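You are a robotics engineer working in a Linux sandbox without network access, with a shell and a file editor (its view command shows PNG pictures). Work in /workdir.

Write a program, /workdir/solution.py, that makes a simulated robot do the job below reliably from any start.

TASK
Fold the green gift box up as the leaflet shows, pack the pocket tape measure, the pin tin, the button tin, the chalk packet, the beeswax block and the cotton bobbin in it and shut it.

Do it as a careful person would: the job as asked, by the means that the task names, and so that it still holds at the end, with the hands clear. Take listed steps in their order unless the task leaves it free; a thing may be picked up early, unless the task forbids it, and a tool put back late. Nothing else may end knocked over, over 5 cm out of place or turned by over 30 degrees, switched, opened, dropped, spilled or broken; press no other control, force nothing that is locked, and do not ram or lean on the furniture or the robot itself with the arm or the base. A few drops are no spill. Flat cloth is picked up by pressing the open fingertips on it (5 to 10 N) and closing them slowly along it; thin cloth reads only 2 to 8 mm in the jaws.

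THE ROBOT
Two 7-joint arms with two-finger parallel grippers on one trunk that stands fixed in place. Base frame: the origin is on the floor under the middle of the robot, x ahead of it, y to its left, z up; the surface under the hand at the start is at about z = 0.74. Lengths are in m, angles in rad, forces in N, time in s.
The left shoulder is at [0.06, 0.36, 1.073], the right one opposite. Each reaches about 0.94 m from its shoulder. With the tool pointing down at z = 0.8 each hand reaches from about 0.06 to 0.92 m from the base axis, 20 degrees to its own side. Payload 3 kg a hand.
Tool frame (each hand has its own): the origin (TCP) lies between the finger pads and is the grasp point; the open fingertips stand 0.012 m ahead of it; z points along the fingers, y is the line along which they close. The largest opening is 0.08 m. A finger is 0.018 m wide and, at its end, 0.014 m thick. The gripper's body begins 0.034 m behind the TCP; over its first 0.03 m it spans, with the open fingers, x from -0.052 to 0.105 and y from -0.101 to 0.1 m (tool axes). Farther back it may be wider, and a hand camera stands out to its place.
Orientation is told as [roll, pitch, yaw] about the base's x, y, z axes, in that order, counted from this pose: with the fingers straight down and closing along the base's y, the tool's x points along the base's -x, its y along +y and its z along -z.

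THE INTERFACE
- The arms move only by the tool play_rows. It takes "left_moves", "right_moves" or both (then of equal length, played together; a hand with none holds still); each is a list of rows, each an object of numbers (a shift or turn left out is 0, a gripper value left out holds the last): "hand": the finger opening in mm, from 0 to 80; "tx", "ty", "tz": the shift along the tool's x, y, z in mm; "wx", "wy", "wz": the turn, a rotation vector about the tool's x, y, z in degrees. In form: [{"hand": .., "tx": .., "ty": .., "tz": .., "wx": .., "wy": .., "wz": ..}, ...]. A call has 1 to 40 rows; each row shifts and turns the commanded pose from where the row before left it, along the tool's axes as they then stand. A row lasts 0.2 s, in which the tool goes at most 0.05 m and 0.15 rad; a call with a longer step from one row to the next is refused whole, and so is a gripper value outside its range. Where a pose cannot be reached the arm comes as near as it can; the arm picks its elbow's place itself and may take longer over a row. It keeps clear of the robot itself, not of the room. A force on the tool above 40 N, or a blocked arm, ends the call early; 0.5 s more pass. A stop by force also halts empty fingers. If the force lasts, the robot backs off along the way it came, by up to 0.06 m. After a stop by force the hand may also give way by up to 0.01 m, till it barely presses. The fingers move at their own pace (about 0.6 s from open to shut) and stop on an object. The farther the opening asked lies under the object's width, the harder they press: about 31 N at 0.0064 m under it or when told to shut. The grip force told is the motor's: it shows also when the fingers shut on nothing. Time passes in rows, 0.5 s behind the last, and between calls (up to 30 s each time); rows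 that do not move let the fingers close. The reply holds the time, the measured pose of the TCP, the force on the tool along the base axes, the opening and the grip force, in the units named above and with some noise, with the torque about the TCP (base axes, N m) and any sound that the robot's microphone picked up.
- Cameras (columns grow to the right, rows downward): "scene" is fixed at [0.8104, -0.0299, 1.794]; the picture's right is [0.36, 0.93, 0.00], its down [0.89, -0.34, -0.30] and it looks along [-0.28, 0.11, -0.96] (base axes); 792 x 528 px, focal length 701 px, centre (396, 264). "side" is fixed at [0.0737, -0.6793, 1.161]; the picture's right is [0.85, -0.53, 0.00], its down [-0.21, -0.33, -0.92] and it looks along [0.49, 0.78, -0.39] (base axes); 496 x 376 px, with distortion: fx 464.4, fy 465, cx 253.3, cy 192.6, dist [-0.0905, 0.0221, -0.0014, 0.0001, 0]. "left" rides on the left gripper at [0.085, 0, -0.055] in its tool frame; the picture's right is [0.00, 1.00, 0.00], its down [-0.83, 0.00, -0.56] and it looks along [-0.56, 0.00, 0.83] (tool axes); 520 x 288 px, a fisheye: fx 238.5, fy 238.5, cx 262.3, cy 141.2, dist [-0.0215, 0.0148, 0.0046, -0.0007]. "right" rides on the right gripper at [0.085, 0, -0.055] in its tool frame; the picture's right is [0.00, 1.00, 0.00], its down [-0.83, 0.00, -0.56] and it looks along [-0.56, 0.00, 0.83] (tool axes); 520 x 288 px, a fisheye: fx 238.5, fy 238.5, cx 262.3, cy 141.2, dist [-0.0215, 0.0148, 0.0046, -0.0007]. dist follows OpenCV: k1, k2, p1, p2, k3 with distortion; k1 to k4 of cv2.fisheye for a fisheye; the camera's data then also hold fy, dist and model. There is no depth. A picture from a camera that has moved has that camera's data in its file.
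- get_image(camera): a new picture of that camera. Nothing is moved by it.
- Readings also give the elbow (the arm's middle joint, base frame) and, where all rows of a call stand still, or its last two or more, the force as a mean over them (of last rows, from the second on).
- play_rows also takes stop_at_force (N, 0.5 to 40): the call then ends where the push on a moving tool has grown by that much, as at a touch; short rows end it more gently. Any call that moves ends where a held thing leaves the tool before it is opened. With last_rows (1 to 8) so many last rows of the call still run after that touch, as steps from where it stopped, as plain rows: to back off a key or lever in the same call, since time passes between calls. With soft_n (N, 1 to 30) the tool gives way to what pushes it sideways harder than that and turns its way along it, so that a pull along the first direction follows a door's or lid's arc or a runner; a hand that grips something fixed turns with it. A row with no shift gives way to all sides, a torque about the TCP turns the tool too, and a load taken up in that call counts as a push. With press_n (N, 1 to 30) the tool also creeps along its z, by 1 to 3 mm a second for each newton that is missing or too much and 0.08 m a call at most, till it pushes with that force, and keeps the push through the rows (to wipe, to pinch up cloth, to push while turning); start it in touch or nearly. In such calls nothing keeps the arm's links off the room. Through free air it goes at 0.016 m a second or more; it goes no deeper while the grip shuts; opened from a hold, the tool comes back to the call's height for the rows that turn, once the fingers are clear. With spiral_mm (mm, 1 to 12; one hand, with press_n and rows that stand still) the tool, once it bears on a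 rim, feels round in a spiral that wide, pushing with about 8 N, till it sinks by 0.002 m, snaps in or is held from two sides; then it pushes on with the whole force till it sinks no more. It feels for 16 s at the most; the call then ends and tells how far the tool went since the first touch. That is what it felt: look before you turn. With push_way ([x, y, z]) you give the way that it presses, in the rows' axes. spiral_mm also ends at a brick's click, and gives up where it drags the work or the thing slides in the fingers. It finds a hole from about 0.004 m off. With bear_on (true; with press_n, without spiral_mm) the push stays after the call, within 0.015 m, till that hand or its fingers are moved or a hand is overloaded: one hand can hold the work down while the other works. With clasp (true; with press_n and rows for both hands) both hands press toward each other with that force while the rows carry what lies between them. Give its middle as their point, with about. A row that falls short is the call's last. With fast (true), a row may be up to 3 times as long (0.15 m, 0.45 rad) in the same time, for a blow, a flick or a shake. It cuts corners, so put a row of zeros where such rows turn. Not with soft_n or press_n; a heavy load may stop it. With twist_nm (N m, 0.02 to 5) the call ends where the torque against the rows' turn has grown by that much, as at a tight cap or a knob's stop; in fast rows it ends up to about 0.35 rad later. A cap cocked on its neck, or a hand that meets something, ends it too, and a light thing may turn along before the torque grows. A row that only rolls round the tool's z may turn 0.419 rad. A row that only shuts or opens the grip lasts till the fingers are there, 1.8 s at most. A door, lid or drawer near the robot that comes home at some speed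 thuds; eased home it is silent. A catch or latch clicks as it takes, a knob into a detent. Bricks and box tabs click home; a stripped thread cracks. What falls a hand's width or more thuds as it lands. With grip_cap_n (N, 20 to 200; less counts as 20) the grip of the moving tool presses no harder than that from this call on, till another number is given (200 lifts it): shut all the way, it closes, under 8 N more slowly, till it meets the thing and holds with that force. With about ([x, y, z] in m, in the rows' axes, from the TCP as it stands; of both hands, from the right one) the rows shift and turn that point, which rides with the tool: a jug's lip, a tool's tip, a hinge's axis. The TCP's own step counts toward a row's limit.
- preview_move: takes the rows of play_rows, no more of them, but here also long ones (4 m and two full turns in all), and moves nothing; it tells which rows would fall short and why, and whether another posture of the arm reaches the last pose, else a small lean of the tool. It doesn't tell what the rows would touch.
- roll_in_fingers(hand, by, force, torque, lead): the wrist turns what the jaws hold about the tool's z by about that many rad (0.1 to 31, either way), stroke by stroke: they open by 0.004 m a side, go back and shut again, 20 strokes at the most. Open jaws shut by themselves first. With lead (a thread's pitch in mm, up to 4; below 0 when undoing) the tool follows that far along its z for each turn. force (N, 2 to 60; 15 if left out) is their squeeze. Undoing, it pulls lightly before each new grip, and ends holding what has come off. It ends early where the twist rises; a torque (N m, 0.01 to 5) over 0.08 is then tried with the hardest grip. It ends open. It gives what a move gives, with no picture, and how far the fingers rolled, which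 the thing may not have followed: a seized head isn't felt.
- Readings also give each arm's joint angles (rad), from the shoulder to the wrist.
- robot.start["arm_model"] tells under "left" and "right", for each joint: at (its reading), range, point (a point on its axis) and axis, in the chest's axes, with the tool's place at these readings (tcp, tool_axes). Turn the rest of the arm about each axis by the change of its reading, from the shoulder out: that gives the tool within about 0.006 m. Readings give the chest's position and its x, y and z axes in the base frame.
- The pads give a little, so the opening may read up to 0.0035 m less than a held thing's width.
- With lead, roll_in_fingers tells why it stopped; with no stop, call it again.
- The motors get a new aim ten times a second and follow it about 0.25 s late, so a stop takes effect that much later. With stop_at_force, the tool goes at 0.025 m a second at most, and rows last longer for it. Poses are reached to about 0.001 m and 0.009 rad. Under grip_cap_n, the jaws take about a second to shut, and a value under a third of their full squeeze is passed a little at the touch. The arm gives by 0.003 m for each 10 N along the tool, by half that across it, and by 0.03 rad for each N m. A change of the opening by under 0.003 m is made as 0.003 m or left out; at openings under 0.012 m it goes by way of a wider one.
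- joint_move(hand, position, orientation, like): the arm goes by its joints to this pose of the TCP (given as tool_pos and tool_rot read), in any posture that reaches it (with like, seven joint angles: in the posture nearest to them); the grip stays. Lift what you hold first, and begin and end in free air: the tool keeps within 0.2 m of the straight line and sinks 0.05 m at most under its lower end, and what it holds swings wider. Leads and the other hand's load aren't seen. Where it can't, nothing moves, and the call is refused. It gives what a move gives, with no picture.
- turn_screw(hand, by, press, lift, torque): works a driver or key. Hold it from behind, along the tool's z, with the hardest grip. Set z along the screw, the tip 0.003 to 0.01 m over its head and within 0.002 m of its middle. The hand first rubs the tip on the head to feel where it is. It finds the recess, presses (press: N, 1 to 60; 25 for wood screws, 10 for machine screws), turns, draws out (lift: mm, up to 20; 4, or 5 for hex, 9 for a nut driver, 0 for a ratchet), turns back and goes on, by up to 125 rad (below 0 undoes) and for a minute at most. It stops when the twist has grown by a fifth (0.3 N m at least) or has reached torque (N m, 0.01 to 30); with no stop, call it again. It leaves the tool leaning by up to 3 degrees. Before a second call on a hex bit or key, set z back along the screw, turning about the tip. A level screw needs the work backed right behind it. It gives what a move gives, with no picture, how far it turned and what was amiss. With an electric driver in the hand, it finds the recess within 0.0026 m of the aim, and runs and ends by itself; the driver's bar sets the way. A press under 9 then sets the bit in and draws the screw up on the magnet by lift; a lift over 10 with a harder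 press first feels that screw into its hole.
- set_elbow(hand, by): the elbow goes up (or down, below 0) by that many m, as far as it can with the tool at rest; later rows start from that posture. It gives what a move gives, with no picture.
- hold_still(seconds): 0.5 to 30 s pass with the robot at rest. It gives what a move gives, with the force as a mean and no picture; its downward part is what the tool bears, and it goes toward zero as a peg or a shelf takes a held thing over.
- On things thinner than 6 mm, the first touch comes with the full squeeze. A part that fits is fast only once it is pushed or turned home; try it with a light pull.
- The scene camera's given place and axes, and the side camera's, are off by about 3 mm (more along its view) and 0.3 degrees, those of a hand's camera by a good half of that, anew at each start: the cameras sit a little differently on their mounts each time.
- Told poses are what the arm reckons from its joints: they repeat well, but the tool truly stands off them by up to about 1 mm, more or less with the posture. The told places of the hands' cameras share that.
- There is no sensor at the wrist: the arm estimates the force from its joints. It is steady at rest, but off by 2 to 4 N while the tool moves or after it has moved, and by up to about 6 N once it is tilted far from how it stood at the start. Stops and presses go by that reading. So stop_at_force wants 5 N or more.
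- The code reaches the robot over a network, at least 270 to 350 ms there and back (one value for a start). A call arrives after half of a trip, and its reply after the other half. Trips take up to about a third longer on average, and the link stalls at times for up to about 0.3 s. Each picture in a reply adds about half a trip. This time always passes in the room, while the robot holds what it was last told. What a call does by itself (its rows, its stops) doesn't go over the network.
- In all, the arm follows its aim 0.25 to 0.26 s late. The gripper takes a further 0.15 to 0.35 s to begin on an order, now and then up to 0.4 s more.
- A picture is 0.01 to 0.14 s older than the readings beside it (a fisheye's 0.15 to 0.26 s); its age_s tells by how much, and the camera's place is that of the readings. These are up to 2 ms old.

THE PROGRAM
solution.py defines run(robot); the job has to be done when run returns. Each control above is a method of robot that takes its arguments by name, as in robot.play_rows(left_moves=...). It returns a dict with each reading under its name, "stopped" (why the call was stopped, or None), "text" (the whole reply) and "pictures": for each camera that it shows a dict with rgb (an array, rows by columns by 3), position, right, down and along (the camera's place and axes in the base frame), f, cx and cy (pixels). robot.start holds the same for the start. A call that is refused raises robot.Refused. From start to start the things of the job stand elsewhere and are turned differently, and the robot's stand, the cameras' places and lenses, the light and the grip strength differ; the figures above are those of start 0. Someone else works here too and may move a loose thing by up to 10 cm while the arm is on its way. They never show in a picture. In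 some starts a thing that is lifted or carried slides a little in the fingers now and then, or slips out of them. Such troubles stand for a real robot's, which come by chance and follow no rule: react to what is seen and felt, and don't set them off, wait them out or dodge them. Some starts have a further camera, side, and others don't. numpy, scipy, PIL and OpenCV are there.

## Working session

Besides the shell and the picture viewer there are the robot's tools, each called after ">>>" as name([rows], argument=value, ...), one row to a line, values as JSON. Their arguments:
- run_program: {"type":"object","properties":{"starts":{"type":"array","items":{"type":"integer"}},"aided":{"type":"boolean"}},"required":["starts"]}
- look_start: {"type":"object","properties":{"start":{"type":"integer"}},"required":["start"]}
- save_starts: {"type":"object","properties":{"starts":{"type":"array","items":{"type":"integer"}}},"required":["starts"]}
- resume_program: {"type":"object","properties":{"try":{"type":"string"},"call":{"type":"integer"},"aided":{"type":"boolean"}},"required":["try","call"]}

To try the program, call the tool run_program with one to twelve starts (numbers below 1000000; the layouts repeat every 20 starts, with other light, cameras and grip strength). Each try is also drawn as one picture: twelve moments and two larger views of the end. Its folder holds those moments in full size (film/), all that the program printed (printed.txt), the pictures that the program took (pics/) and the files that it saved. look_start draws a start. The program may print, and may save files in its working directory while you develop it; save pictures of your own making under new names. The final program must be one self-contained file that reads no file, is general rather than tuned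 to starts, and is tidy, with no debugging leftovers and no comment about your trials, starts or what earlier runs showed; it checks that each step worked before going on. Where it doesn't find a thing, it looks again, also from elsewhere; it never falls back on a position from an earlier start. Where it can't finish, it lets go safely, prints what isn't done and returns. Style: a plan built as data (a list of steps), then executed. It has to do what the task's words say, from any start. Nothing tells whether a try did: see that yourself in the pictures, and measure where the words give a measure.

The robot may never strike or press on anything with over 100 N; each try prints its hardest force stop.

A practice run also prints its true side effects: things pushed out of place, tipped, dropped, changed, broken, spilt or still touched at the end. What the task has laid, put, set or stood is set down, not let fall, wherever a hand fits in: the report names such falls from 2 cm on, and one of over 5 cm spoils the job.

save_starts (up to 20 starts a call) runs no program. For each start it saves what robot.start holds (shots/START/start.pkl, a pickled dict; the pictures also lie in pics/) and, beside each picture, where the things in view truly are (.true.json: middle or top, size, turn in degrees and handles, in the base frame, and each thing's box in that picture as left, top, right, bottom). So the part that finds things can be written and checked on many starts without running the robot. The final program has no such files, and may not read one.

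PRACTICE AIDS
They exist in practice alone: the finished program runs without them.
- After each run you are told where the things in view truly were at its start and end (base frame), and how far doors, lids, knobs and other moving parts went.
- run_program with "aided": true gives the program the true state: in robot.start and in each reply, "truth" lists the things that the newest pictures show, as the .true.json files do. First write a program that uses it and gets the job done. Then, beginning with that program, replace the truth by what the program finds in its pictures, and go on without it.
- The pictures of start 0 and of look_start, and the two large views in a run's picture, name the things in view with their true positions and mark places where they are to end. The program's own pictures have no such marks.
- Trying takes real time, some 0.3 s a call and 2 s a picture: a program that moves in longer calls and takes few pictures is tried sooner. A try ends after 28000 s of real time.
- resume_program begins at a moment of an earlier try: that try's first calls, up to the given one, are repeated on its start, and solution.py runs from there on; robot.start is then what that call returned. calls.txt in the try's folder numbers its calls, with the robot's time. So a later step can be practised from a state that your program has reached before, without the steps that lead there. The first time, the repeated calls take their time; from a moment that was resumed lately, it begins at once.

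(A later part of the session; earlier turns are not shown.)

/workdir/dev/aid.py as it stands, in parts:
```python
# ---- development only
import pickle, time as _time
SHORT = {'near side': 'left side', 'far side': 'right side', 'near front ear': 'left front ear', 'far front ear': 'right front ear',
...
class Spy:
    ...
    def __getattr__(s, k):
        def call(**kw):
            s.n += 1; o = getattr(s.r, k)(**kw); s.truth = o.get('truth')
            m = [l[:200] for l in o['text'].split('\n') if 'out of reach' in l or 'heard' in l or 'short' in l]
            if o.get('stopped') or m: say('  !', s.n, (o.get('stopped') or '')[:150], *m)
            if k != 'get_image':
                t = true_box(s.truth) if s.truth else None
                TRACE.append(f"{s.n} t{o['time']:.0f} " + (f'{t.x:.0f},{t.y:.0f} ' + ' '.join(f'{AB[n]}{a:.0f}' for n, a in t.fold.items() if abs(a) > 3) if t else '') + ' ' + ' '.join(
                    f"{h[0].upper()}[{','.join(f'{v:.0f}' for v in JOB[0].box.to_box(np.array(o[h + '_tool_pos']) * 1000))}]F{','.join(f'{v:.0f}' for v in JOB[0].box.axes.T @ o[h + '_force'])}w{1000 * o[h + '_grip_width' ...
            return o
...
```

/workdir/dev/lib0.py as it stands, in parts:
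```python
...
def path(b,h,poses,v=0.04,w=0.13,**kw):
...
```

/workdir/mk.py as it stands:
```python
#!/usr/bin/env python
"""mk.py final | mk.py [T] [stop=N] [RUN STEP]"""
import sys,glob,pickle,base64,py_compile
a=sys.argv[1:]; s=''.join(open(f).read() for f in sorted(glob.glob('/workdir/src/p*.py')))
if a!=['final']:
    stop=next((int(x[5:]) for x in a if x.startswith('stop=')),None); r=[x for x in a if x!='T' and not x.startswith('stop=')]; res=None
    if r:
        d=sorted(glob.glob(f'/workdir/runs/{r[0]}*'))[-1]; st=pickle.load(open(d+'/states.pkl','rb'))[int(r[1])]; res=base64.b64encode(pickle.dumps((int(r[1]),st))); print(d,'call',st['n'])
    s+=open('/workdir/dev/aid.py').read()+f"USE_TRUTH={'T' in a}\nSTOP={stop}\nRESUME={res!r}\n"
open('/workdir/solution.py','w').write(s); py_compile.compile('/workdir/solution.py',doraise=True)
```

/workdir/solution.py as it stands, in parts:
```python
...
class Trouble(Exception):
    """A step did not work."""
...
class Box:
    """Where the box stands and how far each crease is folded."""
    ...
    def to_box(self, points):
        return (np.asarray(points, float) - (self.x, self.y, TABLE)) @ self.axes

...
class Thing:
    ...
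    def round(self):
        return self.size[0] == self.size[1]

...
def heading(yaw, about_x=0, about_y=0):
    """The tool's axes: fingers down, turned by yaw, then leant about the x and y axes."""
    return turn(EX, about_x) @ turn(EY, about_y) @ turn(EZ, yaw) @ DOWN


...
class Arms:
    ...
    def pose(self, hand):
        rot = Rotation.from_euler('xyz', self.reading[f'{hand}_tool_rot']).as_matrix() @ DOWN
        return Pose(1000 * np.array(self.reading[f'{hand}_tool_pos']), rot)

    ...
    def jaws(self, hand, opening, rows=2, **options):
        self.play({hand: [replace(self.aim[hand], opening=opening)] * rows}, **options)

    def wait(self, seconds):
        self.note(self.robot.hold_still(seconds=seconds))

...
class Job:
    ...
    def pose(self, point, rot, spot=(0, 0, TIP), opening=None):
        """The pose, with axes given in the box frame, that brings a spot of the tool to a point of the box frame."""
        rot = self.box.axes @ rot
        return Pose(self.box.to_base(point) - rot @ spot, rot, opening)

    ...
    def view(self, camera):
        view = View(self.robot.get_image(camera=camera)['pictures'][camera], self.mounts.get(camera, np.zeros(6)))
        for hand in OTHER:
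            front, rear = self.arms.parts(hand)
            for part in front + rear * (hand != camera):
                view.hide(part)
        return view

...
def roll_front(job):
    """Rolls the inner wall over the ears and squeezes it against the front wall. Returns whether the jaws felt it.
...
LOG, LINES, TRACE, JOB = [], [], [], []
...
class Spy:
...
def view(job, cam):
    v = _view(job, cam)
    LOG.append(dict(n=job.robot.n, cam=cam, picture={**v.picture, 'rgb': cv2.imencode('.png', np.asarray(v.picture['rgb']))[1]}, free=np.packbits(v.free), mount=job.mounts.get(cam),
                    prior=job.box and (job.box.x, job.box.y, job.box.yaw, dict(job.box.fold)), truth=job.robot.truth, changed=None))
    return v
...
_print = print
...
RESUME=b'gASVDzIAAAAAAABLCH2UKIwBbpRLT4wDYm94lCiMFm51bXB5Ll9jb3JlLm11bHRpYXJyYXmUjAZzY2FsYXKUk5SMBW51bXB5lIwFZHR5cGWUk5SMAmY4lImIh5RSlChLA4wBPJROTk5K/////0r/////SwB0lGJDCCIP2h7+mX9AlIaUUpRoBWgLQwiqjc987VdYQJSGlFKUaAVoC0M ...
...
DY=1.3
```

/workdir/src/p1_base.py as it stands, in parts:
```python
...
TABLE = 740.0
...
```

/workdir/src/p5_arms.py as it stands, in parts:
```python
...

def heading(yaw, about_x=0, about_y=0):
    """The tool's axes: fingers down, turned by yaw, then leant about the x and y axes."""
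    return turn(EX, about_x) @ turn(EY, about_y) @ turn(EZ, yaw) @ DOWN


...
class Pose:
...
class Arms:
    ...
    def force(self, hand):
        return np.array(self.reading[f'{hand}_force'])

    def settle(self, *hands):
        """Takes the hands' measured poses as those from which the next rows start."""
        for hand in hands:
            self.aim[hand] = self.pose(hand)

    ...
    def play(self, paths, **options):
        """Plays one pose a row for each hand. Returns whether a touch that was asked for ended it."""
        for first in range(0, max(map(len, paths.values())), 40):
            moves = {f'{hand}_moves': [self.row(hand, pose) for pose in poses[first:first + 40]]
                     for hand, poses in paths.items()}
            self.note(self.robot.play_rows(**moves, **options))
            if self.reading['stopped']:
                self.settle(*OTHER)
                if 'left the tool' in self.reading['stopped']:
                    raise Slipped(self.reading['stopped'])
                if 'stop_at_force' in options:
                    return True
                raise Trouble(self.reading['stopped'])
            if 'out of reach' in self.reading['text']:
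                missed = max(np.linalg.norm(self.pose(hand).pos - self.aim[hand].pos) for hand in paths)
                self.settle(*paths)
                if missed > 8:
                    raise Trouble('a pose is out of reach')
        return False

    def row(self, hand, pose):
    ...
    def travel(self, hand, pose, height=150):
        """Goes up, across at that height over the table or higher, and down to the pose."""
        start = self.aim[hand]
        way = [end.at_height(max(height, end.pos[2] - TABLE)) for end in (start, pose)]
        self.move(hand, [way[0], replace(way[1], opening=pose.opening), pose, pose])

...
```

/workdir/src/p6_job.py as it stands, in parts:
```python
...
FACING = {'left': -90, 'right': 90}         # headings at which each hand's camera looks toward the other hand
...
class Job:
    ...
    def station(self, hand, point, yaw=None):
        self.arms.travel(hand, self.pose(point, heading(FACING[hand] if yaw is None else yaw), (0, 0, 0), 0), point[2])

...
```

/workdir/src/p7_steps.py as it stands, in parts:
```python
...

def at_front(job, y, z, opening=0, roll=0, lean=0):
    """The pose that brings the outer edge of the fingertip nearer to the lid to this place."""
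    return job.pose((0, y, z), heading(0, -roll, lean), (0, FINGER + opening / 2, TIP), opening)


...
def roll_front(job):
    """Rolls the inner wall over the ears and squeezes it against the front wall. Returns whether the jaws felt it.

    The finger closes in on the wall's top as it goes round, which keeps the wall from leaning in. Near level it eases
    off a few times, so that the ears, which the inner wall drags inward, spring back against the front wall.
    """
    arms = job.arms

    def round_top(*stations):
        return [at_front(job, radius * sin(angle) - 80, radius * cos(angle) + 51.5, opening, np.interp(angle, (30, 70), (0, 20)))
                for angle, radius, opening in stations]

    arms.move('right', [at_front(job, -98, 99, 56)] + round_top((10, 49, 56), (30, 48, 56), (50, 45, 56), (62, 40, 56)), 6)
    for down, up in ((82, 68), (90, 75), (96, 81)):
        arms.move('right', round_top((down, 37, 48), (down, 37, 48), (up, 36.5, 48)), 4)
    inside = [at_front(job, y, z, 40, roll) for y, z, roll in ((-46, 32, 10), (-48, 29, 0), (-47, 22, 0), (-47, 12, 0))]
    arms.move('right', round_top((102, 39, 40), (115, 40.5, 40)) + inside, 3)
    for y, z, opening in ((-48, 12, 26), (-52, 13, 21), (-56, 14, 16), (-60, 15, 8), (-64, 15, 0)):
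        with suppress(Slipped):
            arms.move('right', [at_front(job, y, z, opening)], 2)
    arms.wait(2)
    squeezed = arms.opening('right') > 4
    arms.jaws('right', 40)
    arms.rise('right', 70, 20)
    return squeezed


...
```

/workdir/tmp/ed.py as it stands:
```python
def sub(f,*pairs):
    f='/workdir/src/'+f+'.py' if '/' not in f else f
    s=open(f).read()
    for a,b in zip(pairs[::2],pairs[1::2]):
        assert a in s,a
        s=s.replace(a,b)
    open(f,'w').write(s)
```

>>> resume_program(try="066_start11", call=85, aided=true)

```text
start 11: the program ran to its end; ended at 268 s after 18 calls; force stops 0; side effects: gift box lid is still touched; picture: runs/073_start11/film.png
truly, at the start (base frame, m): green gift box middle [0.501, 0.095, 0.741], turned 2.0 degrees; pocket tape measure middle [0.587, -0.342, 0.749], turned -22.0 degrees; green gift box inside top [0.501, 0.097, 0.743], turned 2.0 degrees; pin tin middle [0.53, -0.19, 0.748], turned 149.0 degrees; button tin middle [0.464, -0.265, 0.749], turned -102.0 degrees; chalk packet middle [0.452, -0.161, 0.748], turned 87.0 degrees; beeswax block middle [0.666, -0.098, 0.749], turned 93.0 degrees; cotton bobbin middle [0.708, -0.276, 0.749], turned 39.0 degrees; green gift box right back ear middle [0.614, 0.205, 0.741], turned to 0.0 degrees (shut 90.0, open 0.0); green gift box right side middle [0.618, 0.099, 0.741], turned to 0.0 degrees (shut 90.0, open 0.0); green gift box back wall middle [0.497, 0.202, 0.741], turned to -0.0 degrees (shut 90.0, open 0.0); green gift box right lid wing middle [0.6, 0.31, 0.741], turned to 0.0 degrees (shut 90.0, open 0.0); green gift box right front ear middle [0.621, -0.008, 0.741], turned to -0.0 degrees (shut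 90.0, open 0.0); green gift box lid middle [0.494, 0.304, 0.741], turned to 0.0 degrees (shut 90.0, open 0.0); green gift box front wall middle [0.504, -0.011, 0.741], turned to -0.0 degrees (shut 90.0, open 0.0); green gift box wall top middle [0.505, -0.04, 0.741], turned to -0.0 degrees (shut 90.0, open 0.0)
truly, at the end (base frame, m): green gift box middle [0.505, 0.097, 0.742], turned 2.0 degrees; pocket tape measure middle [0.587, -0.342, 0.749], turned -22.0 degrees; green gift box inside top [0.505, 0.099, 0.743], turned 2.0 degrees; pin tin middle [0.53, -0.19, 0.748], turned 149.0 degrees; button tin middle [0.464, -0.265, 0.749], turned -102.0 degrees; chalk packet middle [0.452, -0.161, 0.748], turned 87.0 degrees; beeswax block middle [0.666, -0.098, 0.749], turned 93.0 degrees; cotton bobbin middle [0.708, -0.276, 0.749], turned 39.0 degrees; green gift box back wall middle [0.501, 0.204, 0.741], turned to -0.1 degrees (shut 90.0, open 0.0); green gift box inner wall middle [0.509, -0.004, 0.797], turned to 42.6 degrees (shut 90.0, open 0.0); green gift box lid middle [0.497, 0.305, 0.741], turned to 0.1 degrees (shut 90.0, open 0.0); green gift box wall top middle [0.51, -0.022, 0.777], turned to 56.2 degrees (shut 90.0, open 0.0); green gift box front wall middle [0.509, -0.004, 0.758], turned to 39.6 degrees (shut 90.0, open 0.0); green gift box right front ear middle [0.575, 0.018, 0.771], turned to 81.7 degrees (shut 90.0, open 0.0); green gift box left front ear middle [0.442, 0.012, 0.77], turned to 81.1 degrees (shut 90.0, open 0.0); green gift box right back ear middle [0.597, 0.207, 0.766], turned to -1.0 degrees (shut 90.0, open 0.0)
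truly, parts that move: green gift box right back ear turns from 90 (shut) to 0 (open) degrees: 0 at the start, -1 to 0 on the way, -1 at the end; green gift box right side turns from 90 (shut) to 0 (open) degrees: 0 at the start, 0 to 0 on the way, 0 at the end; green gift box back wall turns from 90 (shut) to 0 (open) degrees: -0 at the start, -0.1 to 0.7 on the way, -0.1 at the end; green gift box right lid wing turns from 90 (shut) to 0 (open) degrees: 0 at the start, 0 to 0 on the way, 0 at the end; green gift box right front ear turns from 90 (shut) to 0 (open) degrees: -0 at the start, -0 to 108.6 on the way, 81.7 at the end; green gift box lid turns from 90 (shut) to 0 (open) degrees: 0 at the start, 0 to 0.1 on the way, 0.1 at the end; green gift box front wall turns from 90 (shut) to 0 (open) degrees: -0 at the start, -0 to 93.7 on the way, 39.6 at the end; green gift box wall top turns from 90 (shut) to 0 (open) degrees: -0 at the start, -0 to 97.5 on the way, 56.2 at the end
3 t236 505,97 nfe108 ffe109 F94 T47 I13  R[1,-80,96]F2,2,5w56
4 t239 505,97 nfe94 ffe97 F87 T66 I10  R[1,-77,90]F-0,1,2w48
5 t241 505,97 nfe92 ffe93 F87 T74 I9  R[1,-75,85]F2,0,3w48
6 t244 505,97 nfe90 ffe91 F87 T80 I8  R[0,-75,82]F2,2,-0w48
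7 t249 505,97 nfe90 ffe90 F89 T98 I54  R[1,-78,32]F2,2,4w40
8 t251 505,97 nfe90 ffe90 F89 T97 I56  R[0,-72,31]F-0,2,3w27
9 t252 505,97 nfe90 ffe90 F89 T97 I62  R[-0,-74,31]F-0,3,-1w22
10 t254 505,97 nfe90 ffe90 F89 T96 I64  R[-0,-74,33]F-1,6,-0w21
11 t255 505,97 nfe90 ffe90 F89 T90 I73  R[0,-75,34]F-3,3,-0w19
12 t256 505,97 nfe90 ffe90 F89 T89 I73  R[0,-75,34]F-3,3,-0w19
13 t259 505,97 nfe90 ffe90 F89 T88 I74  R[0,-75,34]F-3,3,0w19
14 t261 505,97 nfe89 ffe89 F88 T82 I65  R[0,-74,34]F-1,1,-0w40
15 t263 505,97 nfe81 ffe82 F49 T56 I43  R[-0,-76,104]F1,1,-2w40
16 t264 505,97 nfe81 ffe82 F44 T62 I47  R[0,-75,78]F1,2,-0w0
17 t266 505,97 nfe88 ffe89 F39 T68 I54  R[0,-75,68]F-3,1,6w0
18 t268 505,97 nfe81 ffe82 F40 T56 I43  R[1,-76,94]F1,0,-2w0 0
```

```bash
cd /workdir && cat runs/073_start11/log.txt 2>/dev/null; cat runs/073_start11/calls.txt | tail -20; cat > dev/x2.py <<'EOF'
def run(robot):
    import base64
    job = Job(Spy(robot)); JOB.append(job); first, st = pickle.loads(base64.b64decode(RESUME)); job.box = Box(*st['box']); job.box.y+=DY; job.mounts = st['mounts']; arms=job.arms; hand='right'
    job.view('right'); job.view('side')
    mv=arms.move
    def move(hand,poses,step=40,**k):
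        for p in (poses if len(poses)==6 else [poses]):
            mv(hand,p if isinstance(p,list) else [p],step,**k)
            _print(re.sub(r'L\[\S*','',TRACE[-1]),job.box.to_box(arms.aim[hand].pos).round(1),[l[:200] for l in arms.reading['text'].split('\n') if not re.match(r'(time|left|right|chest)[^:]*: ',l)])
            if job.robot.n>13: raise Trouble('x')
    arms.move=move
    try: roll_front(job)
    except Trouble as t: _print('stop',t)
import re
EOF
./mk.py T 066_start11 8; cat dev/x2.py >> solution.py; echo "DY=1.3" >> solution.py
```

```text
84 222.1 s play_rows
85 230.9 s play_rows
86 231.2 s get_image
87 231.8 s get_image
88 236.4 s play_rows
89 238.8 s play_rows
90 241.2 s play_rows
91 243.6 s play_rows
92 249.4 s play_rows
93 250.8 s play_rows
94 252.3 s play_rows
95 253.8 s play_rows
96 255.3 s play_rows
97 256.3 s play_rows
98 259.1 s hold_still
99 261.1 s play_rows
100 262.8 s play_rows
101 264.3 s play_rows
102 266.5 s play_rows
103 267.7 s play_rows
/workdir/runs/066_start11 call 79
```

>>> resume_program(try="066_start11", call=85, aided=true)

```text
start 11: the program ran to its end; ended at 256 s after 14 calls; force stops 0; side effects: gift box front is still touched; gift box inner is still touched; gift box lid is still touched; picture: runs/074_start11/film.png
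truly, at the start (base frame, m): green gift box middle [0.501, 0.095, 0.741], turned 2.0 degrees; pocket tape measure middle [0.587, -0.342, 0.749], turned -22.0 degrees; green gift box inside top [0.501, 0.097, 0.743], turned 2.0 degrees; pin tin middle [0.53, -0.19, 0.748], turned 149.0 degrees; button tin middle [0.464, -0.265, 0.749], turned -102.0 degrees; chalk packet middle [0.452, -0.161, 0.748], turned 87.0 degrees; beeswax block middle [0.666, -0.098, 0.749], turned 93.0 degrees; cotton bobbin middle [0.708, -0.276, 0.749], turned 39.0 degrees; green gift box right back ear middle [0.614, 0.205, 0.741], turned to 0.0 degrees (shut 90.0, open 0.0); green gift box right side middle [0.618, 0.099, 0.741], turned to 0.0 degrees (shut 90.0, open 0.0); green gift box back wall middle [0.497, 0.202, 0.741], turned to -0.0 degrees (shut 90.0, open 0.0); green gift box right lid wing middle [0.6, 0.31, 0.741], turned to 0.0 degrees (shut 90.0, open 0.0); green gift box right front ear middle [0.621, -0.008, 0.741], turned to -0.0 degrees (shut 90.0, open 0.0); green gift box lid middle [0.494, 0.304, 0.741], turned to 0.0 degrees (shut 90.0, open 0.0); green gift box front wall middle [0.504, -0.011, 0.741], turned to -0.0 degrees (shut 90.0, open 0.0); green gift box wall top middle [0.505, -0.04, 0.741], turned to -0.0 degrees (shut 90.0, open 0.0)
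truly, at the end (base frame, m): green gift box middle [0.505, 0.097, 0.742], turned 2.0 degrees; pocket tape measure middle [0.587, -0.342, 0.749], turned -22.0 degrees; green gift box inside top [0.505, 0.099, 0.743], turned 2.0 degrees; pin tin middle [0.53, -0.19, 0.748], turned 149.0 degrees; button tin middle [0.464, -0.265, 0.749], turned -102.0 degrees; chalk packet middle [0.452, -0.161, 0.748], turned 87.0 degrees; beeswax block middle [0.666, -0.098, 0.749], turned 93.0 degrees; cotton bobbin middle [0.708, -0.276, 0.749], turned 39.0 degrees; green gift box inner wall middle [0.508, 0.031, 0.768], turned to 61.4 degrees (shut 90.0, open 0.0); green gift box front wall middle [0.508, 0.015, 0.767], turned to 88.9 degrees (shut 90.0, open 0.0); green gift box wall top middle [0.508, 0.018, 0.791], turned to 97.4 degrees (shut 90.0, open 0.0); green gift box back wall middle [0.501, 0.204, 0.741], turned to -0.0 degrees (shut 90.0, open 0.0); green gift box lid middle [0.497, 0.305, 0.741], turned to 0.0 degrees (shut 90.0, open 0.0); green gift box right front ear middle [0.57, 0.021, 0.766], turned to 89.6 degrees (shut 90.0, open 0.0); green gift box left front ear middle [0.446, 0.017, 0.766], turned to 89.6 degrees (shut 90.0, open 0.0); green gift box right back ear middle [0.592, 0.207, 0.766], turned to -1.0 degrees (shut 90.0, open 0.0)
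truly, parts that move: green gift box right back ear turns from 90 (shut) to 0 (open) degrees: 0 at the start, -1 to 0 on the way, -1 at the end; green gift box right side turns from 90 (shut) to 0 (open) degrees: 0 at the start, 0 to 0 on the way, 0 at the end; green gift box back wall turns from 90 (shut) to 0 (open) degrees: -0 at the start, -0 to -0 on the way, -0 at the end; green gift box right lid wing turns from 90 (shut) to 0 (open) degrees: 0 at the start, 0 to 0 on the way, 0 at the end; green gift box right front ear turns from 90 (shut) to 0 (open) degrees: -0 at the start, -0 to 108.7 on the way, 89.6 at the end; green gift box lid turns from 90 (shut) to 0 (open) degrees: 0 at the start, 0 to 0 on the way, 0 at the end; green gift box front wall turns from 90 (shut) to 0 (open) degrees: -0 at the start, -0 to 93.4 on the way, 88.9 at the end; green gift box wall top turns from 90 (shut) to 0 (open) degrees: -0 at the start, -0 to 98.3 on the way, 97.4 at the end
3 t236 505,97 nfe107 ffe109 F93 T47 I13  R[0,-79,96]F1,2,6w56 [ -0.  -81.7  93.4] []
4 t239 505,97 nfe94 ffe98 F88 T66 I10  R[1,-77,90]F1,1,2w48 [  0.  -78.2  88.9] []
5 t241 505,97 nfe92 ffe93 F87 T74 I9  R[1,-76,86]F2,-0,1w48 [ -0.  -76.3  85.2] []
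6 t244 505,97 nfe90 ffe91 F87 T80 I8  R[0,-75,82]F2,2,0w48 [ -0.  -75.6  81.5] []
7 t246 505,97 nfe95 ffe95 F90 T92 I11  R[1,-68,68]F3,1,6w40 [  0.  -69.7  66.3] []
8 t247 505,97 nfe94 ffe94 F89 T95 I11  R[1,-69,65]F2,1,3w40 [  0.  -71.1  57.3] []
9 t249 505,97 nfe93 ffe94 F89 T97 I14  R[1,-73,60]F1,5,6w40 [ -0.  -77.4  49.7] []
10 t250 505,97 nfe92 ffe92 F89 T98 I28  R[1,-78,51]F-1,3,8w40 [  0. -82.  41.] []
11 t252 505,97 nfe91 ffe91 F89 T98 I41  R[1,-77,43]F1,2,4w40 [  0. -81.  34.] []
12 t253 505,97 nfe90 ffe90 F89 T98 I53  R[1,-78,32]F-1,3,2w40 [  0. -81.  24.] []
13 t255 505,97 nfe90 ffe90 F89 T97 I56  R[0,-72,32]F0,2,1w27 [  0. -75.  24.] []
14 t256 505,97 nfe90 ffe90 F89 T97 I61  R[0,-74,32]F-1,2,1w22 [  0.  -76.5  25. ] []
stop x
```

```bash
cd /workdir && python - <<'EOF'
s=open('dev/x2.py').read()
s=s.replace("""if job.robot.n>13: raise Trouble('x')""","""if job.robot.n>7: _print(arms.reading['text'],{k:v for k,v in arms.reading.items() if k not in('text','truth') and k[:4] not in ('left','righ','ches')}); raise Trouble('x')""")
open('dev/x2.py','w').write(s)
EOF
./mk.py T 066_start11 8; cat dev/x2.py >> solution.py; echo "DY=1.3" >> solution.py
```

```text
/workdir/runs/066_start11 call 79
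```

>>> resume_program(try="066_start11", call=85, aided=true)

```text
start 11: the program ran to its end; ended at 247 s after 8 calls; force stops 0; side effects: gift box inner is still touched; gift box lid is still touched; picture: runs/075_start11/film.png
truly, at the start (base frame, m): green gift box middle [0.501, 0.095, 0.741], turned 2.0 degrees; pocket tape measure middle [0.587, -0.342, 0.749], turned -22.0 degrees; green gift box inside top [0.501, 0.097, 0.743], turned 2.0 degrees; pin tin middle [0.53, -0.19, 0.748], turned 149.0 degrees; button tin middle [0.464, -0.265, 0.749], turned -102.0 degrees; chalk packet middle [0.452, -0.161, 0.748], turned 87.0 degrees; beeswax block middle [0.666, -0.098, 0.749], turned 93.0 degrees; cotton bobbin middle [0.708, -0.276, 0.749], turned 39.0 degrees; green gift box right back ear middle [0.614, 0.205, 0.741], turned to 0.0 degrees (shut 90.0, open 0.0); green gift box right side middle [0.618, 0.099, 0.741], turned to 0.0 degrees (shut 90.0, open 0.0); green gift box back wall middle [0.497, 0.202, 0.741], turned to -0.0 degrees (shut 90.0, open 0.0); green gift box right lid wing middle [0.6, 0.31, 0.741], turned to 0.0 degrees (shut 90.0, open 0.0); green gift box right front ear middle [0.621, -0.008, 0.741], turned to -0.0 degrees (shut 90.0, open 0.0); green gift box lid middle [0.494, 0.304, 0.741], turned to 0.0 degrees (shut 90.0, open 0.0); green gift box front wall middle [0.504, -0.011, 0.741], turned to -0.0 degrees (shut 90.0, open 0.0); green gift box wall top middle [0.505, -0.04, 0.741], turned to -0.0 degrees (shut 90.0, open 0.0)
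truly, at the end (base frame, m): green gift box middle [0.505, 0.097, 0.741], turned 2.0 degrees; pocket tape measure middle [0.587, -0.342, 0.749], turned -22.0 degrees; green gift box inside top [0.505, 0.099, 0.743], turned 2.0 degrees; pin tin middle [0.53, -0.19, 0.748], turned 149.0 degrees; button tin middle [0.464, -0.265, 0.749], turned -102.0 degrees; chalk packet middle [0.452, -0.161, 0.748], turned 87.0 degrees; beeswax block middle [0.666, -0.098, 0.749], turned 93.0 degrees; cotton bobbin middle [0.708, -0.276, 0.749], turned 39.0 degrees; green gift box wall top middle [0.508, 0.019, 0.791], turned to 95.7 degrees (shut 90.0, open 0.0); green gift box inner wall middle [0.507, 0.046, 0.784], turned to 11.4 degrees (shut 90.0, open 0.0); green gift box front wall middle [0.508, 0.016, 0.767], turned to 89.3 degrees (shut 90.0, open 0.0); green gift box back wall middle [0.501, 0.204, 0.741], turned to -0.0 degrees (shut 90.0, open 0.0); green gift box lid middle [0.497, 0.306, 0.741], turned to 0.0 degrees (shut 90.0, open 0.0); green gift box right front ear middle [0.57, 0.023, 0.766], turned to 92.2 degrees (shut 90.0, open 0.0); green gift box left front ear middle [0.446, 0.018, 0.766], turned to 91.7 degrees (shut 90.0, open 0.0); green gift box right back ear middle [0.593, 0.207, 0.766], turned to -1.0 degrees (shut 90.0, open 0.0)
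truly, parts that move: green gift box right back ear turns from 90 (shut) to 0 (open) degrees: 0 at the start, -1 to 0 on the way, -1 at the end; green gift box right side turns from 90 (shut) to 0 (open) degrees: 0 at the start, 0 to 0 on the way, 0 at the end; green gift box back wall turns from 90 (shut) to 0 (open) degrees: -0 at the start, -0 to -0 on the way, -0 at the end; green gift box right lid wing turns from 90 (shut) to 0 (open) degrees: 0 at the start, 0 to 0 on the way, 0 at the end; green gift box right front ear turns from 90 (shut) to 0 (open) degrees: -0 at the start, -0 to 107.9 on the way, 92.2 at the end; green gift box lid turns from 90 (shut) to 0 (open) degrees: 0 at the start, 0 to 0 on the way, 0 at the end; green gift box front wall turns from 90 (shut) to 0 (open) degrees: -0 at the start, -0 to 92.9 on the way, 89.3 at the end; green gift box wall top turns from 90 (shut) to 0 (open) degrees: -0 at the start, -0 to 95.7 on the way, 95.7 at the end
3 t236 505,97 nfe107 ffe108 F93 T48 I13  R[1,-80,96]F1,2,6w56 [ -0.  -81.7  93.4] []
4 t239 505,97 nfe95 ffe97 F87 T68 I10  R[1,-77,90]F1,1,2w48 [  0.  -78.2  88.9] []
5 t241 505,97 nfe92 ffe93 F86 T75 I9  R[1,-75,85]F2,0,2w48 [ -0.  -76.3  85.2] []
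6 t244 505,97 nfe90 ffe90 F86 T81 I8  R[1,-75,82]F3,1,0w48 [ -0.  -75.6  81.5] []
7 t246 505,97 nfe95 ffe95 F89 T92 I11  R[1,-69,68]F3,0,6w40 [  0.  -69.7  66.3] []
8 t247 505,97 nfe92 ffe92 F89 T96 I11  R[1,-69,65]F2,1,3w40 [  0.  -71.1  57.3] []
time: 247.2
left_tool_pos: [0.5002, 0.2461, 0.7569]
left_tool_rot: [0.002, -0.311, -1.536]
left_force: [-2.3, 1.5, 26.2]
left_still pressing with: 26
left_wrist_torque: [0.06, 0.25, 0.12]
left_grip_width: 0.0799
left_grasp_force: 0.2
left_joint angles: [0.161, 0.45, 0.115, 2.443, 1.014, 0.291, -2.257]
left_elbow: [0.2671, 0.3169, 1.322]
right_tool_pos: [0.5091, 0.0299, 0.8046]
right_tool_rot: [-0.346, -0.009, 0.043]
right_force: [1.6, 1.0, 2.9]
right_wrist_torque: [-0.27, 0.2, -0.1]
right_grip_width: 0.04
right_grasp_force: 0.1
right_joint angles: [0.745, 0.646, 0.031, 1.834, -0.353, 0.923, 0.983]
right_elbow: [0.246, -0.1841, 1.276]
right joints allow a turn about the tool's z of: [0.698, -0.698]
chest position: [-0.0005, -0.0001, 1.073]
chest axes: [[1.0, 0.0, 0.0005], [0.0, 1.0, 0.0002], [-0.0005, -0.0002, 1.0]] {'stopped': None, 'time': 247.2, 'pictures': {}}
stop x
```

```bash
cd /workdir && python - <<'EOF'
import sys,re; sys.path.insert(0,'tmp')
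from ed import sub
sub('p7_steps',"""def at_front(job, y, z, opening=0, roll=0, lean=0):""","""def at_front(job, y, z, opening=0, lean=0):""","heading(0, -roll, lean)","heading(0, 0, lean)")
s=open('src/p7_steps.py').read()
a=s.index('    def round_top'); b=s.index('    arms.wait(2)\n    squeezed')
s=s[:a]+'''    def through(opening, step, *places):
        with suppress(Slipped):
            arms.move('right', [at_front(job, y, z, opening) for y, z in places], step)

    through(56, 6, (-98, 99), (-72, 100), (-56, 93), (-45.5, 80), (-44.5, 70))
    for down, up in ((57, 65), (52, 61), (47, 57)):
        through(42, 4, (-43, down), (-43, down), (-44.5, up))
    through(42, 3, (-42, 45), (-44, 37), (-48, 30), (-47, 22), (-47, 12))
    for y, z, opening in ((-48, 12, 26), (-52, 13, 21), (-56, 14, 16), (-60, 15, 8), (-64, 15, 0)):
        through(opening, 2, (y, z))
'''+s[b:]
open('src/p7_steps.py','w').write(s)
sub('/workdir/dev/aid.py',"""w{1000 * o[h + '_grip_width']:.0f}" for h""","""w{1000 * o[h + '_grip_width']:.0f}e{np.linalg.norm(np.array(o[h + '_tool_pos']) * 1000 - JOB[0].arms.aim[h].pos):.0f}" for h""")
EOF
./mk.py T 066_start11 8; cat dev/x1.py >> solution.py; echo "DY=1.3" >> solution.py
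```

```text
/workdir/runs/066_start11 call 79
```

>>> resume_program(try="066_start11", call=85, aided=true)

```text
start 11: the program ran to its end; ended at 266 s after 18 calls; force stops 0; side effects: gift box lid is still touched; picture: runs/076_start11/film.png
truly, at the start (base frame, m): green gift box middle [0.501, 0.095, 0.741], turned 2.0 degrees; pocket tape measure middle [0.587, -0.342, 0.749], turned -22.0 degrees; green gift box inside top [0.501, 0.097, 0.743], turned 2.0 degrees; pin tin middle [0.53, -0.19, 0.748], turned 149.0 degrees; button tin middle [0.464, -0.265, 0.749], turned -102.0 degrees; chalk packet middle [0.452, -0.161, 0.748], turned 87.0 degrees; beeswax block middle [0.666, -0.098, 0.749], turned 93.0 degrees; cotton bobbin middle [0.708, -0.276, 0.749], turned 39.0 degrees; green gift box right back ear middle [0.614, 0.205, 0.741], turned to 0.0 degrees (shut 90.0, open 0.0); green gift box right side middle [0.618, 0.099, 0.741], turned to 0.0 degrees (shut 90.0, open 0.0); green gift box back wall middle [0.497, 0.202, 0.741], turned to -0.0 degrees (shut 90.0, open 0.0); green gift box right lid wing middle [0.6, 0.31, 0.741], turned to 0.0 degrees (shut 90.0, open 0.0); green gift box right front ear middle [0.621, -0.008, 0.741], turned to -0.0 degrees (shut 90.0, open 0.0); green gift box lid middle [0.494, 0.304, 0.741], turned to 0.0 degrees (shut 90.0, open 0.0); green gift box front wall middle [0.504, -0.011, 0.741], turned to -0.0 degrees (shut 90.0, open 0.0); green gift box wall top middle [0.505, -0.04, 0.741], turned to -0.0 degrees (shut 90.0, open 0.0)
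truly, at the end (base frame, m): green gift box middle [0.505, 0.096, 0.742], turned 2.0 degrees; pocket tape measure middle [0.587, -0.342, 0.749], turned -22.0 degrees; green gift box inside top [0.505, 0.097, 0.743], turned 2.0 degrees; pin tin middle [0.53, -0.19, 0.748], turned 149.0 degrees; button tin middle [0.464, -0.265, 0.749], turned -102.0 degrees; chalk packet middle [0.452, -0.161, 0.748], turned 87.0 degrees; beeswax block middle [0.666, -0.098, 0.749], turned 93.0 degrees; cotton bobbin middle [0.708, -0.276, 0.749], turned 39.0 degrees; green gift box inner wall middle [0.509, -0.004, 0.793], turned to 52.2 degrees (shut 90.0, open 0.0); green gift box back wall middle [0.501, 0.202, 0.741], turned to -0.0 degrees (shut 90.0, open 0.0); green gift box lid middle [0.497, 0.304, 0.741], turned to 0.0 degrees (shut 90.0, open 0.0); green gift box wall top middle [0.509, -0.025, 0.776], turned to 55.3 degrees (shut 90.0, open 0.0); green gift box front wall middle [0.509, -0.005, 0.757], turned to 38.7 degrees (shut 90.0, open 0.0); green gift box right front ear middle [0.574, 0.016, 0.771], turned to 81.7 degrees (shut 90.0, open 0.0); green gift box left front ear middle [0.442, 0.011, 0.77], turned to 81.1 degrees (shut 90.0, open 0.0); green gift box right back ear middle [0.597, 0.205, 0.766], turned to -1.0 degrees (shut 90.0, open 0.0)
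truly, parts that move: green gift box right back ear turns from 90 (shut) to 0 (open) degrees: 0 at the start, -1 to 0 on the way, -1 at the end; green gift box right side turns from 90 (shut) to 0 (open) degrees: 0 at the start, 0 to 0 on the way, 0 at the end; green gift box back wall turns from 90 (shut) to 0 (open) degrees: -0 at the start, -0.4 to 0.7 on the way, -0 at the end; green gift box right lid wing turns from 90 (shut) to 0 (open) degrees: 0 at the start, 0 to 0 on the way, 0 at the end; green gift box right front ear turns from 90 (shut) to 0 (open) degrees: -0 at the start, -0 to 108.4 on the way, 81.7 at the end; green gift box lid turns from 90 (shut) to 0 (open) degrees: 0 at the start, 0 to 0.3 on the way, 0 at the end; green gift box front wall turns from 90 (shut) to 0 (open) degrees: -0 at the start, -0 to 93 on the way, 38.7 at the end; green gift box wall top turns from 90 (shut) to 0 (open) degrees: -0 at the start, -0 to 97.4 on the way, 55.3 at the end
3 t236 505,97 nfe107 ffe108 F93 T49 I13  R[1,-84,84]F2,2,6w56e3
4 t239 505,97 nfe98 ffe100 F88 T66 I10  R[0,-79,78]F-0,1,2w41e1
5 t241 505,97 nfe92 ffe94 F86 T75 I9  R[1,-79,73]F0,0,2w41e1
6 t244 505,97 nfe89 ffe89 F85 T82 I8  R[1,-79,70]F0,2,0w41e1
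7 t248 505,97 nfe90 ffe90 F89 T97 I60  R[1,-80,26]F1,1,3w42e3
8 t250 505,96 nfe90 ffe90 F89 T96 I64  R[1,-74,24]F2,4,0w27e1
9 t251 505,96 nfe90 ffe90 F89 T96 I64  R[1,-74,25]F2,8,1w24e3
10 t253 505,96 nfe90 ffe90 F89 T85 I79  R[1,-76,26]F-0,5,1w20e2
11 t254 505,96 nfe90 ffe90 F89 T78 I90  R[1,-77,27]F-1,2,1w17e1
12 t255 505,96 nfe90 ffe90 F89 T78 I91  R[1,-77,27]F-1,2,0w17e1
13 t258 505,96 nfe90 ffe90 F89 T76 I93  R[1,-77,27]F-2,2,1w17e1
14 t260 505,96 nfe89 ffe89 F88 T75 I80  R[1,-78,27]F1,1,1w40e1
15 t261 505,96 nfe81 ffe82 F49 T55 I52  R[1,-78,96]F2,-1,0w40e1
16 t263 505,96 nfe82 ffe83 F41 T59 I57  R[1,-77,74]F1,2,3w0e2
17 t265 505,96 nfe90 ffe91 F39 T62 I63  R[1,-76,66]F-6,-2,17w0e8
18 t266 505,96 nfe81 ffe82 F39 T55 I52  R[0,-77,87]F-0,-0,-1w0e1 0
```

```bash
cd /workdir && python - <<'EOF'
import sys,re; sys.path.insert(0,'tmp')
from ed import sub
s=open('src/p7_steps.py').read()
a=s.index('    through(42, 3, (-42, 45)'); b=s.index("    arms.jaws('right', 40)")
s=s[:a]+'''    through(42, 3, (-42, 45), (-44, 37), (-48, 30), (-47, 22), (-44, 12), (-42, 6))
    through(28, 2, (-43, 6))
    through(0, 1, (-67, 6))
    for _ in range(3):
        arms.wait(1)
        if arms.opening('right') < 12:
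            break
        with suppress(Slipped):
            arms.move('right', [job.pose((0, -82, 6), heading(0, roll)) for roll in (-7, 5, -7, 5, 0)], 1)
    squeezed = 4 < arms.opening('right') < 12
'''+s[b:]
open('src/p7_steps.py','w').write(s)
EOF
./mk.py T 066_start11 8; cat dev/x1.py >> solution.py; echo "DY=1.3" >> solution.py
```

```text
/workdir/runs/066_start11 call 79
```

>>> resume_program(try="066_start11", call=85, aided=true)

```text
start 11: the program ran to its end; ended at 270 s after 17 calls; force stops 0; side effects: gift box lid is still touched; picture: runs/077_start11/film.png
truly, at the start (base frame, m): green gift box middle [0.501, 0.095, 0.741], turned 2.0 degrees; pocket tape measure middle [0.587, -0.342, 0.749], turned -22.0 degrees; green gift box inside top [0.501, 0.097, 0.743], turned 2.0 degrees; pin tin middle [0.53, -0.19, 0.748], turned 149.0 degrees; button tin middle [0.464, -0.265, 0.749], turned -102.0 degrees; chalk packet middle [0.452, -0.161, 0.748], turned 87.0 degrees; beeswax block middle [0.666, -0.098, 0.749], turned 93.0 degrees; cotton bobbin middle [0.708, -0.276, 0.749], turned 39.0 degrees; green gift box right back ear middle [0.614, 0.205, 0.741], turned to 0.0 degrees (shut 90.0, open 0.0); green gift box right side middle [0.618, 0.099, 0.741], turned to 0.0 degrees (shut 90.0, open 0.0); green gift box back wall middle [0.497, 0.202, 0.741], turned to -0.0 degrees (shut 90.0, open 0.0); green gift box right lid wing middle [0.6, 0.31, 0.741], turned to 0.0 degrees (shut 90.0, open 0.0); green gift box right front ear middle [0.621, -0.008, 0.741], turned to -0.0 degrees (shut 90.0, open 0.0); green gift box lid middle [0.494, 0.304, 0.741], turned to 0.0 degrees (shut 90.0, open 0.0); green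 gift box front wall middle [0.504, -0.011, 0.741], turned to -0.0 degrees (shut 90.0, open 0.0); green gift box wall top middle [0.505, -0.04, 0.741], turned to -0.0 degrees (shut 90.0, open 0.0)
truly, at the end (base frame, m): green gift box middle [0.505, 0.095, 0.742], turned 2.0 degrees; pocket tape measure middle [0.587, -0.342, 0.749], turned -22.0 degrees; green gift box inside top [0.505, 0.097, 0.743], turned 2.0 degrees; pin tin middle [0.53, -0.19, 0.748], turned 149.0 degrees; button tin middle [0.464, -0.265, 0.749], turned -102.0 degrees; chalk packet middle [0.452, -0.161, 0.748], turned 87.0 degrees; beeswax block middle [0.666, -0.098, 0.749], turned 93.0 degrees; cotton bobbin middle [0.708, -0.276, 0.749], turned 39.0 degrees; green gift box wall top middle [0.508, 0.017, 0.792], turned to 81.6 degrees (shut 90.0, open 0.0); green gift box back wall middle [0.501, 0.202, 0.742], turned to -0.4 degrees (shut 90.0, open 0.0); green gift box inner wall middle [0.508, 0.02, 0.768], turned to 97.5 degrees (shut 90.0, open 0.0); green gift box front wall middle [0.508, 0.013, 0.767], turned to 89.5 degrees (shut 90.0, open 0.0); green gift box lid middle [0.497, 0.303, 0.741], turned to 0.3 degrees (shut 90.0, open 0.0); green gift box right front ear middle [0.571, 0.019, 0.767], turned to 89.6 degrees (shut 90.0, open 0.0); green gift box left front ear middle [0.445, 0.014, 0.767], turned to 89.6 degrees (shut 90.0, open 0.0); green gift box right back ear middle [0.593, 0.205, 0.767], turned to -1.0 degrees (shut 90.0, open 0.0)
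truly, parts that move: green gift box right back ear turns from 90 (shut) to 0 (open) degrees: 0 at the start, -1 to 0 on the way, -1 at the end; green gift box right side turns from 90 (shut) to 0 (open) degrees: 0 at the start, 0 to 0 on the way, 0 at the end; green gift box back wall turns from 90 (shut) to 0 (open) degrees: -0 at the start, -2 to -0 on the way, -0.4 at the end; green gift box right lid wing turns from 90 (shut) to 0 (open) degrees: 0 at the start, 0 to 0 on the way, 0 at the end; green gift box right front ear turns from 90 (shut) to 0 (open) degrees: -0 at the start, -0 to 109.4 on the way, 89.6 at the end; green gift box lid turns from 90 (shut) to 0 (open) degrees: 0 at the start, 0 to 1.6 on the way, 0.3 at the end; green gift box front wall turns from 90 (shut) to 0 (open) degrees: -0 at the start, -0 to 93.9 on the way, 89.5 at the end; green gift box wall top turns from 90 (shut) to 0 (open) degrees: -0 at the start, -0 to 96.6 on the way, 81.6 at the end
3 t236 505,97 nfe108 ffe109 F94 T47 I13  R[1,-84,85]F2,2,5w56e4
4 t239 505,97 nfe99 ffe100 F89 T64 I10  R[1,-78,78]F0,0,2w42e2
5 t241 505,97 nfe93 ffe94 F87 T73 I9  R[1,-79,74]F2,-0,2w42e1
6 t244 505,97 nfe89 ffe89 F86 T82 I8  R[0,-79,69]F2,2,-0w42e1
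7 t249 505,97 nfe90 ffe90 F89 T97 I58  R[0,-76,19]F0,3,3w43e1
8 t250 505,97 nfe90 ffe90 F89 T96 I61  R[1,-71,19]F1,1,2w28e1
9 t253 504,95 nfe90 ffe90 F89 T90 I72  R[-0,-75,19]F2,14,1w24e6
10 t255 504,95 nfe90 ffe90 F89 T89 I74  R[-0,-75,19]F2,13,2w24e6
11 t260 505,95 nfe90 ffe90 F90 T77 I104  R[1,-82,20]F-1,-1,6w9e3
12 t261 505,95 nfe90 ffe90 F90 T77 I103  R[1,-82,20]F-1,-1,6w9e3
13 t264 505,95 nfe90 ffe90 F90 T78 I101  R[1,-82,21]F0,-0,-1w40e3
14 t265 505,95 nfe90 ffe90 F90 T78 I101  R[1,-82,88]F-2,1,0w40e1
15 t267 505,95 nfe90 ffe90 F90 T78 I101  R[1,-77,71]F1,-0,0w0e1
16 t269 505,95 nfe90 ffe90 F90 T81 I98  R[2,-76,65]F-1,1,14w0e7
17 t270 505,95 nfe90 ffe90 F90 T82 I98  R[0,-76,87]F-1,2,-0w0e1 2
```

```bash
cd /workdir && python - <<'EOF'
import sys,re; sys.path.insert(0,'tmp')
from ed import sub
s=open('src/p7_steps.py').read()
a=s.index('    through(0, 1, (-67, 6))'); b=s.index("    arms.jaws('right', 40)")
s=s[:a]+'''    for start in (-72, -78, -79):
        rocking = zip(np.linspace(start, -80, 6), (-6, 6, -6, 6, -4, 0))
        with suppress(Slipped):
            arms.move('right', [job.pose((0, y, 6), heading(0, roll), opening=0) for y, roll in rocking], 1)
        arms.wait(1)
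        if arms.opening('right') < 12:
            break
    squeezed = 4 < arms.opening('right') < 12
'''+s[b:]
s=s.replace('''the ears, which the inner wall drags inward, spring back against the front wall.
''','''the ears, which the inner wall drags inward, spring back against the front wall.
    The jaws rock as they squeeze, which lets the tabs ride over the floor.
''')
open('src/p7_steps.py','w').write(s)
sub('p5_arms',"""            if 'out of reach' in self.reading['text']:
                missed = max(np.linalg.norm(self.pose(hand).pos - self.aim[hand].pos) for hand in paths)
                self.settle(*paths)
                if missed > 8:
                    raise Trouble('a pose is out of reach')
        return False
""","""            for hand in () if 'press_n' in options else paths:
                missed = np.linalg.norm(self.pose(hand).pos - self.aim[hand].pos) - GIVE * np.linalg.norm(self.force(hand))
                if missed > 3.5:
                    self.settle(hand)
                if missed > 12:
                    raise Trouble(f'the {hand} hand falls short of its pose')
        return False
""","""

def heading""","""GIVE = 0.35                     # mm by which an arm yields to each newton


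def heading""")
sub('/workdir/dev/aid.py',"if 'out of reach' in l or 'heard' in l or 'short' in l]","if l and not re.match(r'(time|left_|right_|right joints|left joints|chest)', l) and k != 'get_image']","import pickle, time as _time","import pickle, re")
EOF
sed -n 1,12p src/p5_arms.py; ./mk.py T; python tmp/fake.py 520 150 0
```

```text
# ---------------------------------------------------------------- the arms

OTHER = {'left': 'right', 'right': 'left'}
SHOULDER = {'left': np.array([60.0, 360.0]), 'right': np.array([60.0, -360.0])}
DOWN = np.diag([-1.0, 1.0, -1.0])
TIP, FINGER = 12.0, 14.0        # how far the fingertips stand ahead of the TCP, and their thickness
GIVE = 0.35                     # mm by which an arm yields to each newton


def heading(yaw, about_x=0, about_y=0):
[520.0, 150.0, 0.0] {'turn the near back ear in gap': (17, 'body', 'black'), 'turn the far back ear in gap': (15, 'body', 'black'), 'crease the near wing gap': (23, 'body', 'black'), 'crease the far wing r': 5, 'crease the far wing gap': (16, 'body', 'wrist'), 'start the flap gap': (17, 'body', 'wrist'), 'raise the back wall r': 242, 'pack the pocket tape measure r': 294, 'pack the pin tin r': 288, 'pack the button tin r': 284, 'pack the chalk packet r': 291, 'pack the beeswax block r': 289, 'pack the cotton bobbin r': 287, 'shut the lid r': 277}
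```

```bash
cd /workdir && python - <<'EOF'
import sys,re; sys.path.insert(0,'tmp')
from ed import sub
sub('p1_base','''def turn(''','''class FellShort(Trouble):
    """An arm did not get to its pose."""


def turn(''')
sub('p5_arms',"raise Trouble(f'the {hand} hand falls short","raise FellShort(f'the {hand} hand falls short")
sub('p6_job',"""        self.arms.travel(hand, self.pose(point, heading(FACING[hand] if yaw is None else yaw), (0, 0, 0), 0), point[2])""",
"""        with suppress(FellShort):
            self.arms.travel(hand, self.pose(point, heading(FACING[hand]), (0, 0, 0), 0), point[2])""","def station(self, hand, point, yaw=None):","def station(self, hand, point):",
"""    job.arms.travel(hand, Pose(np.array([x, y, TABLE + height]), heading(yaw), 80), height)
""","""    with suppress(FellShort):
        job.arms.travel(hand, Pose(np.array([x, y, TABLE + height]), heading(yaw), 80), height)
""")
EOF
./mk.py T
```

```text
(no output)
```

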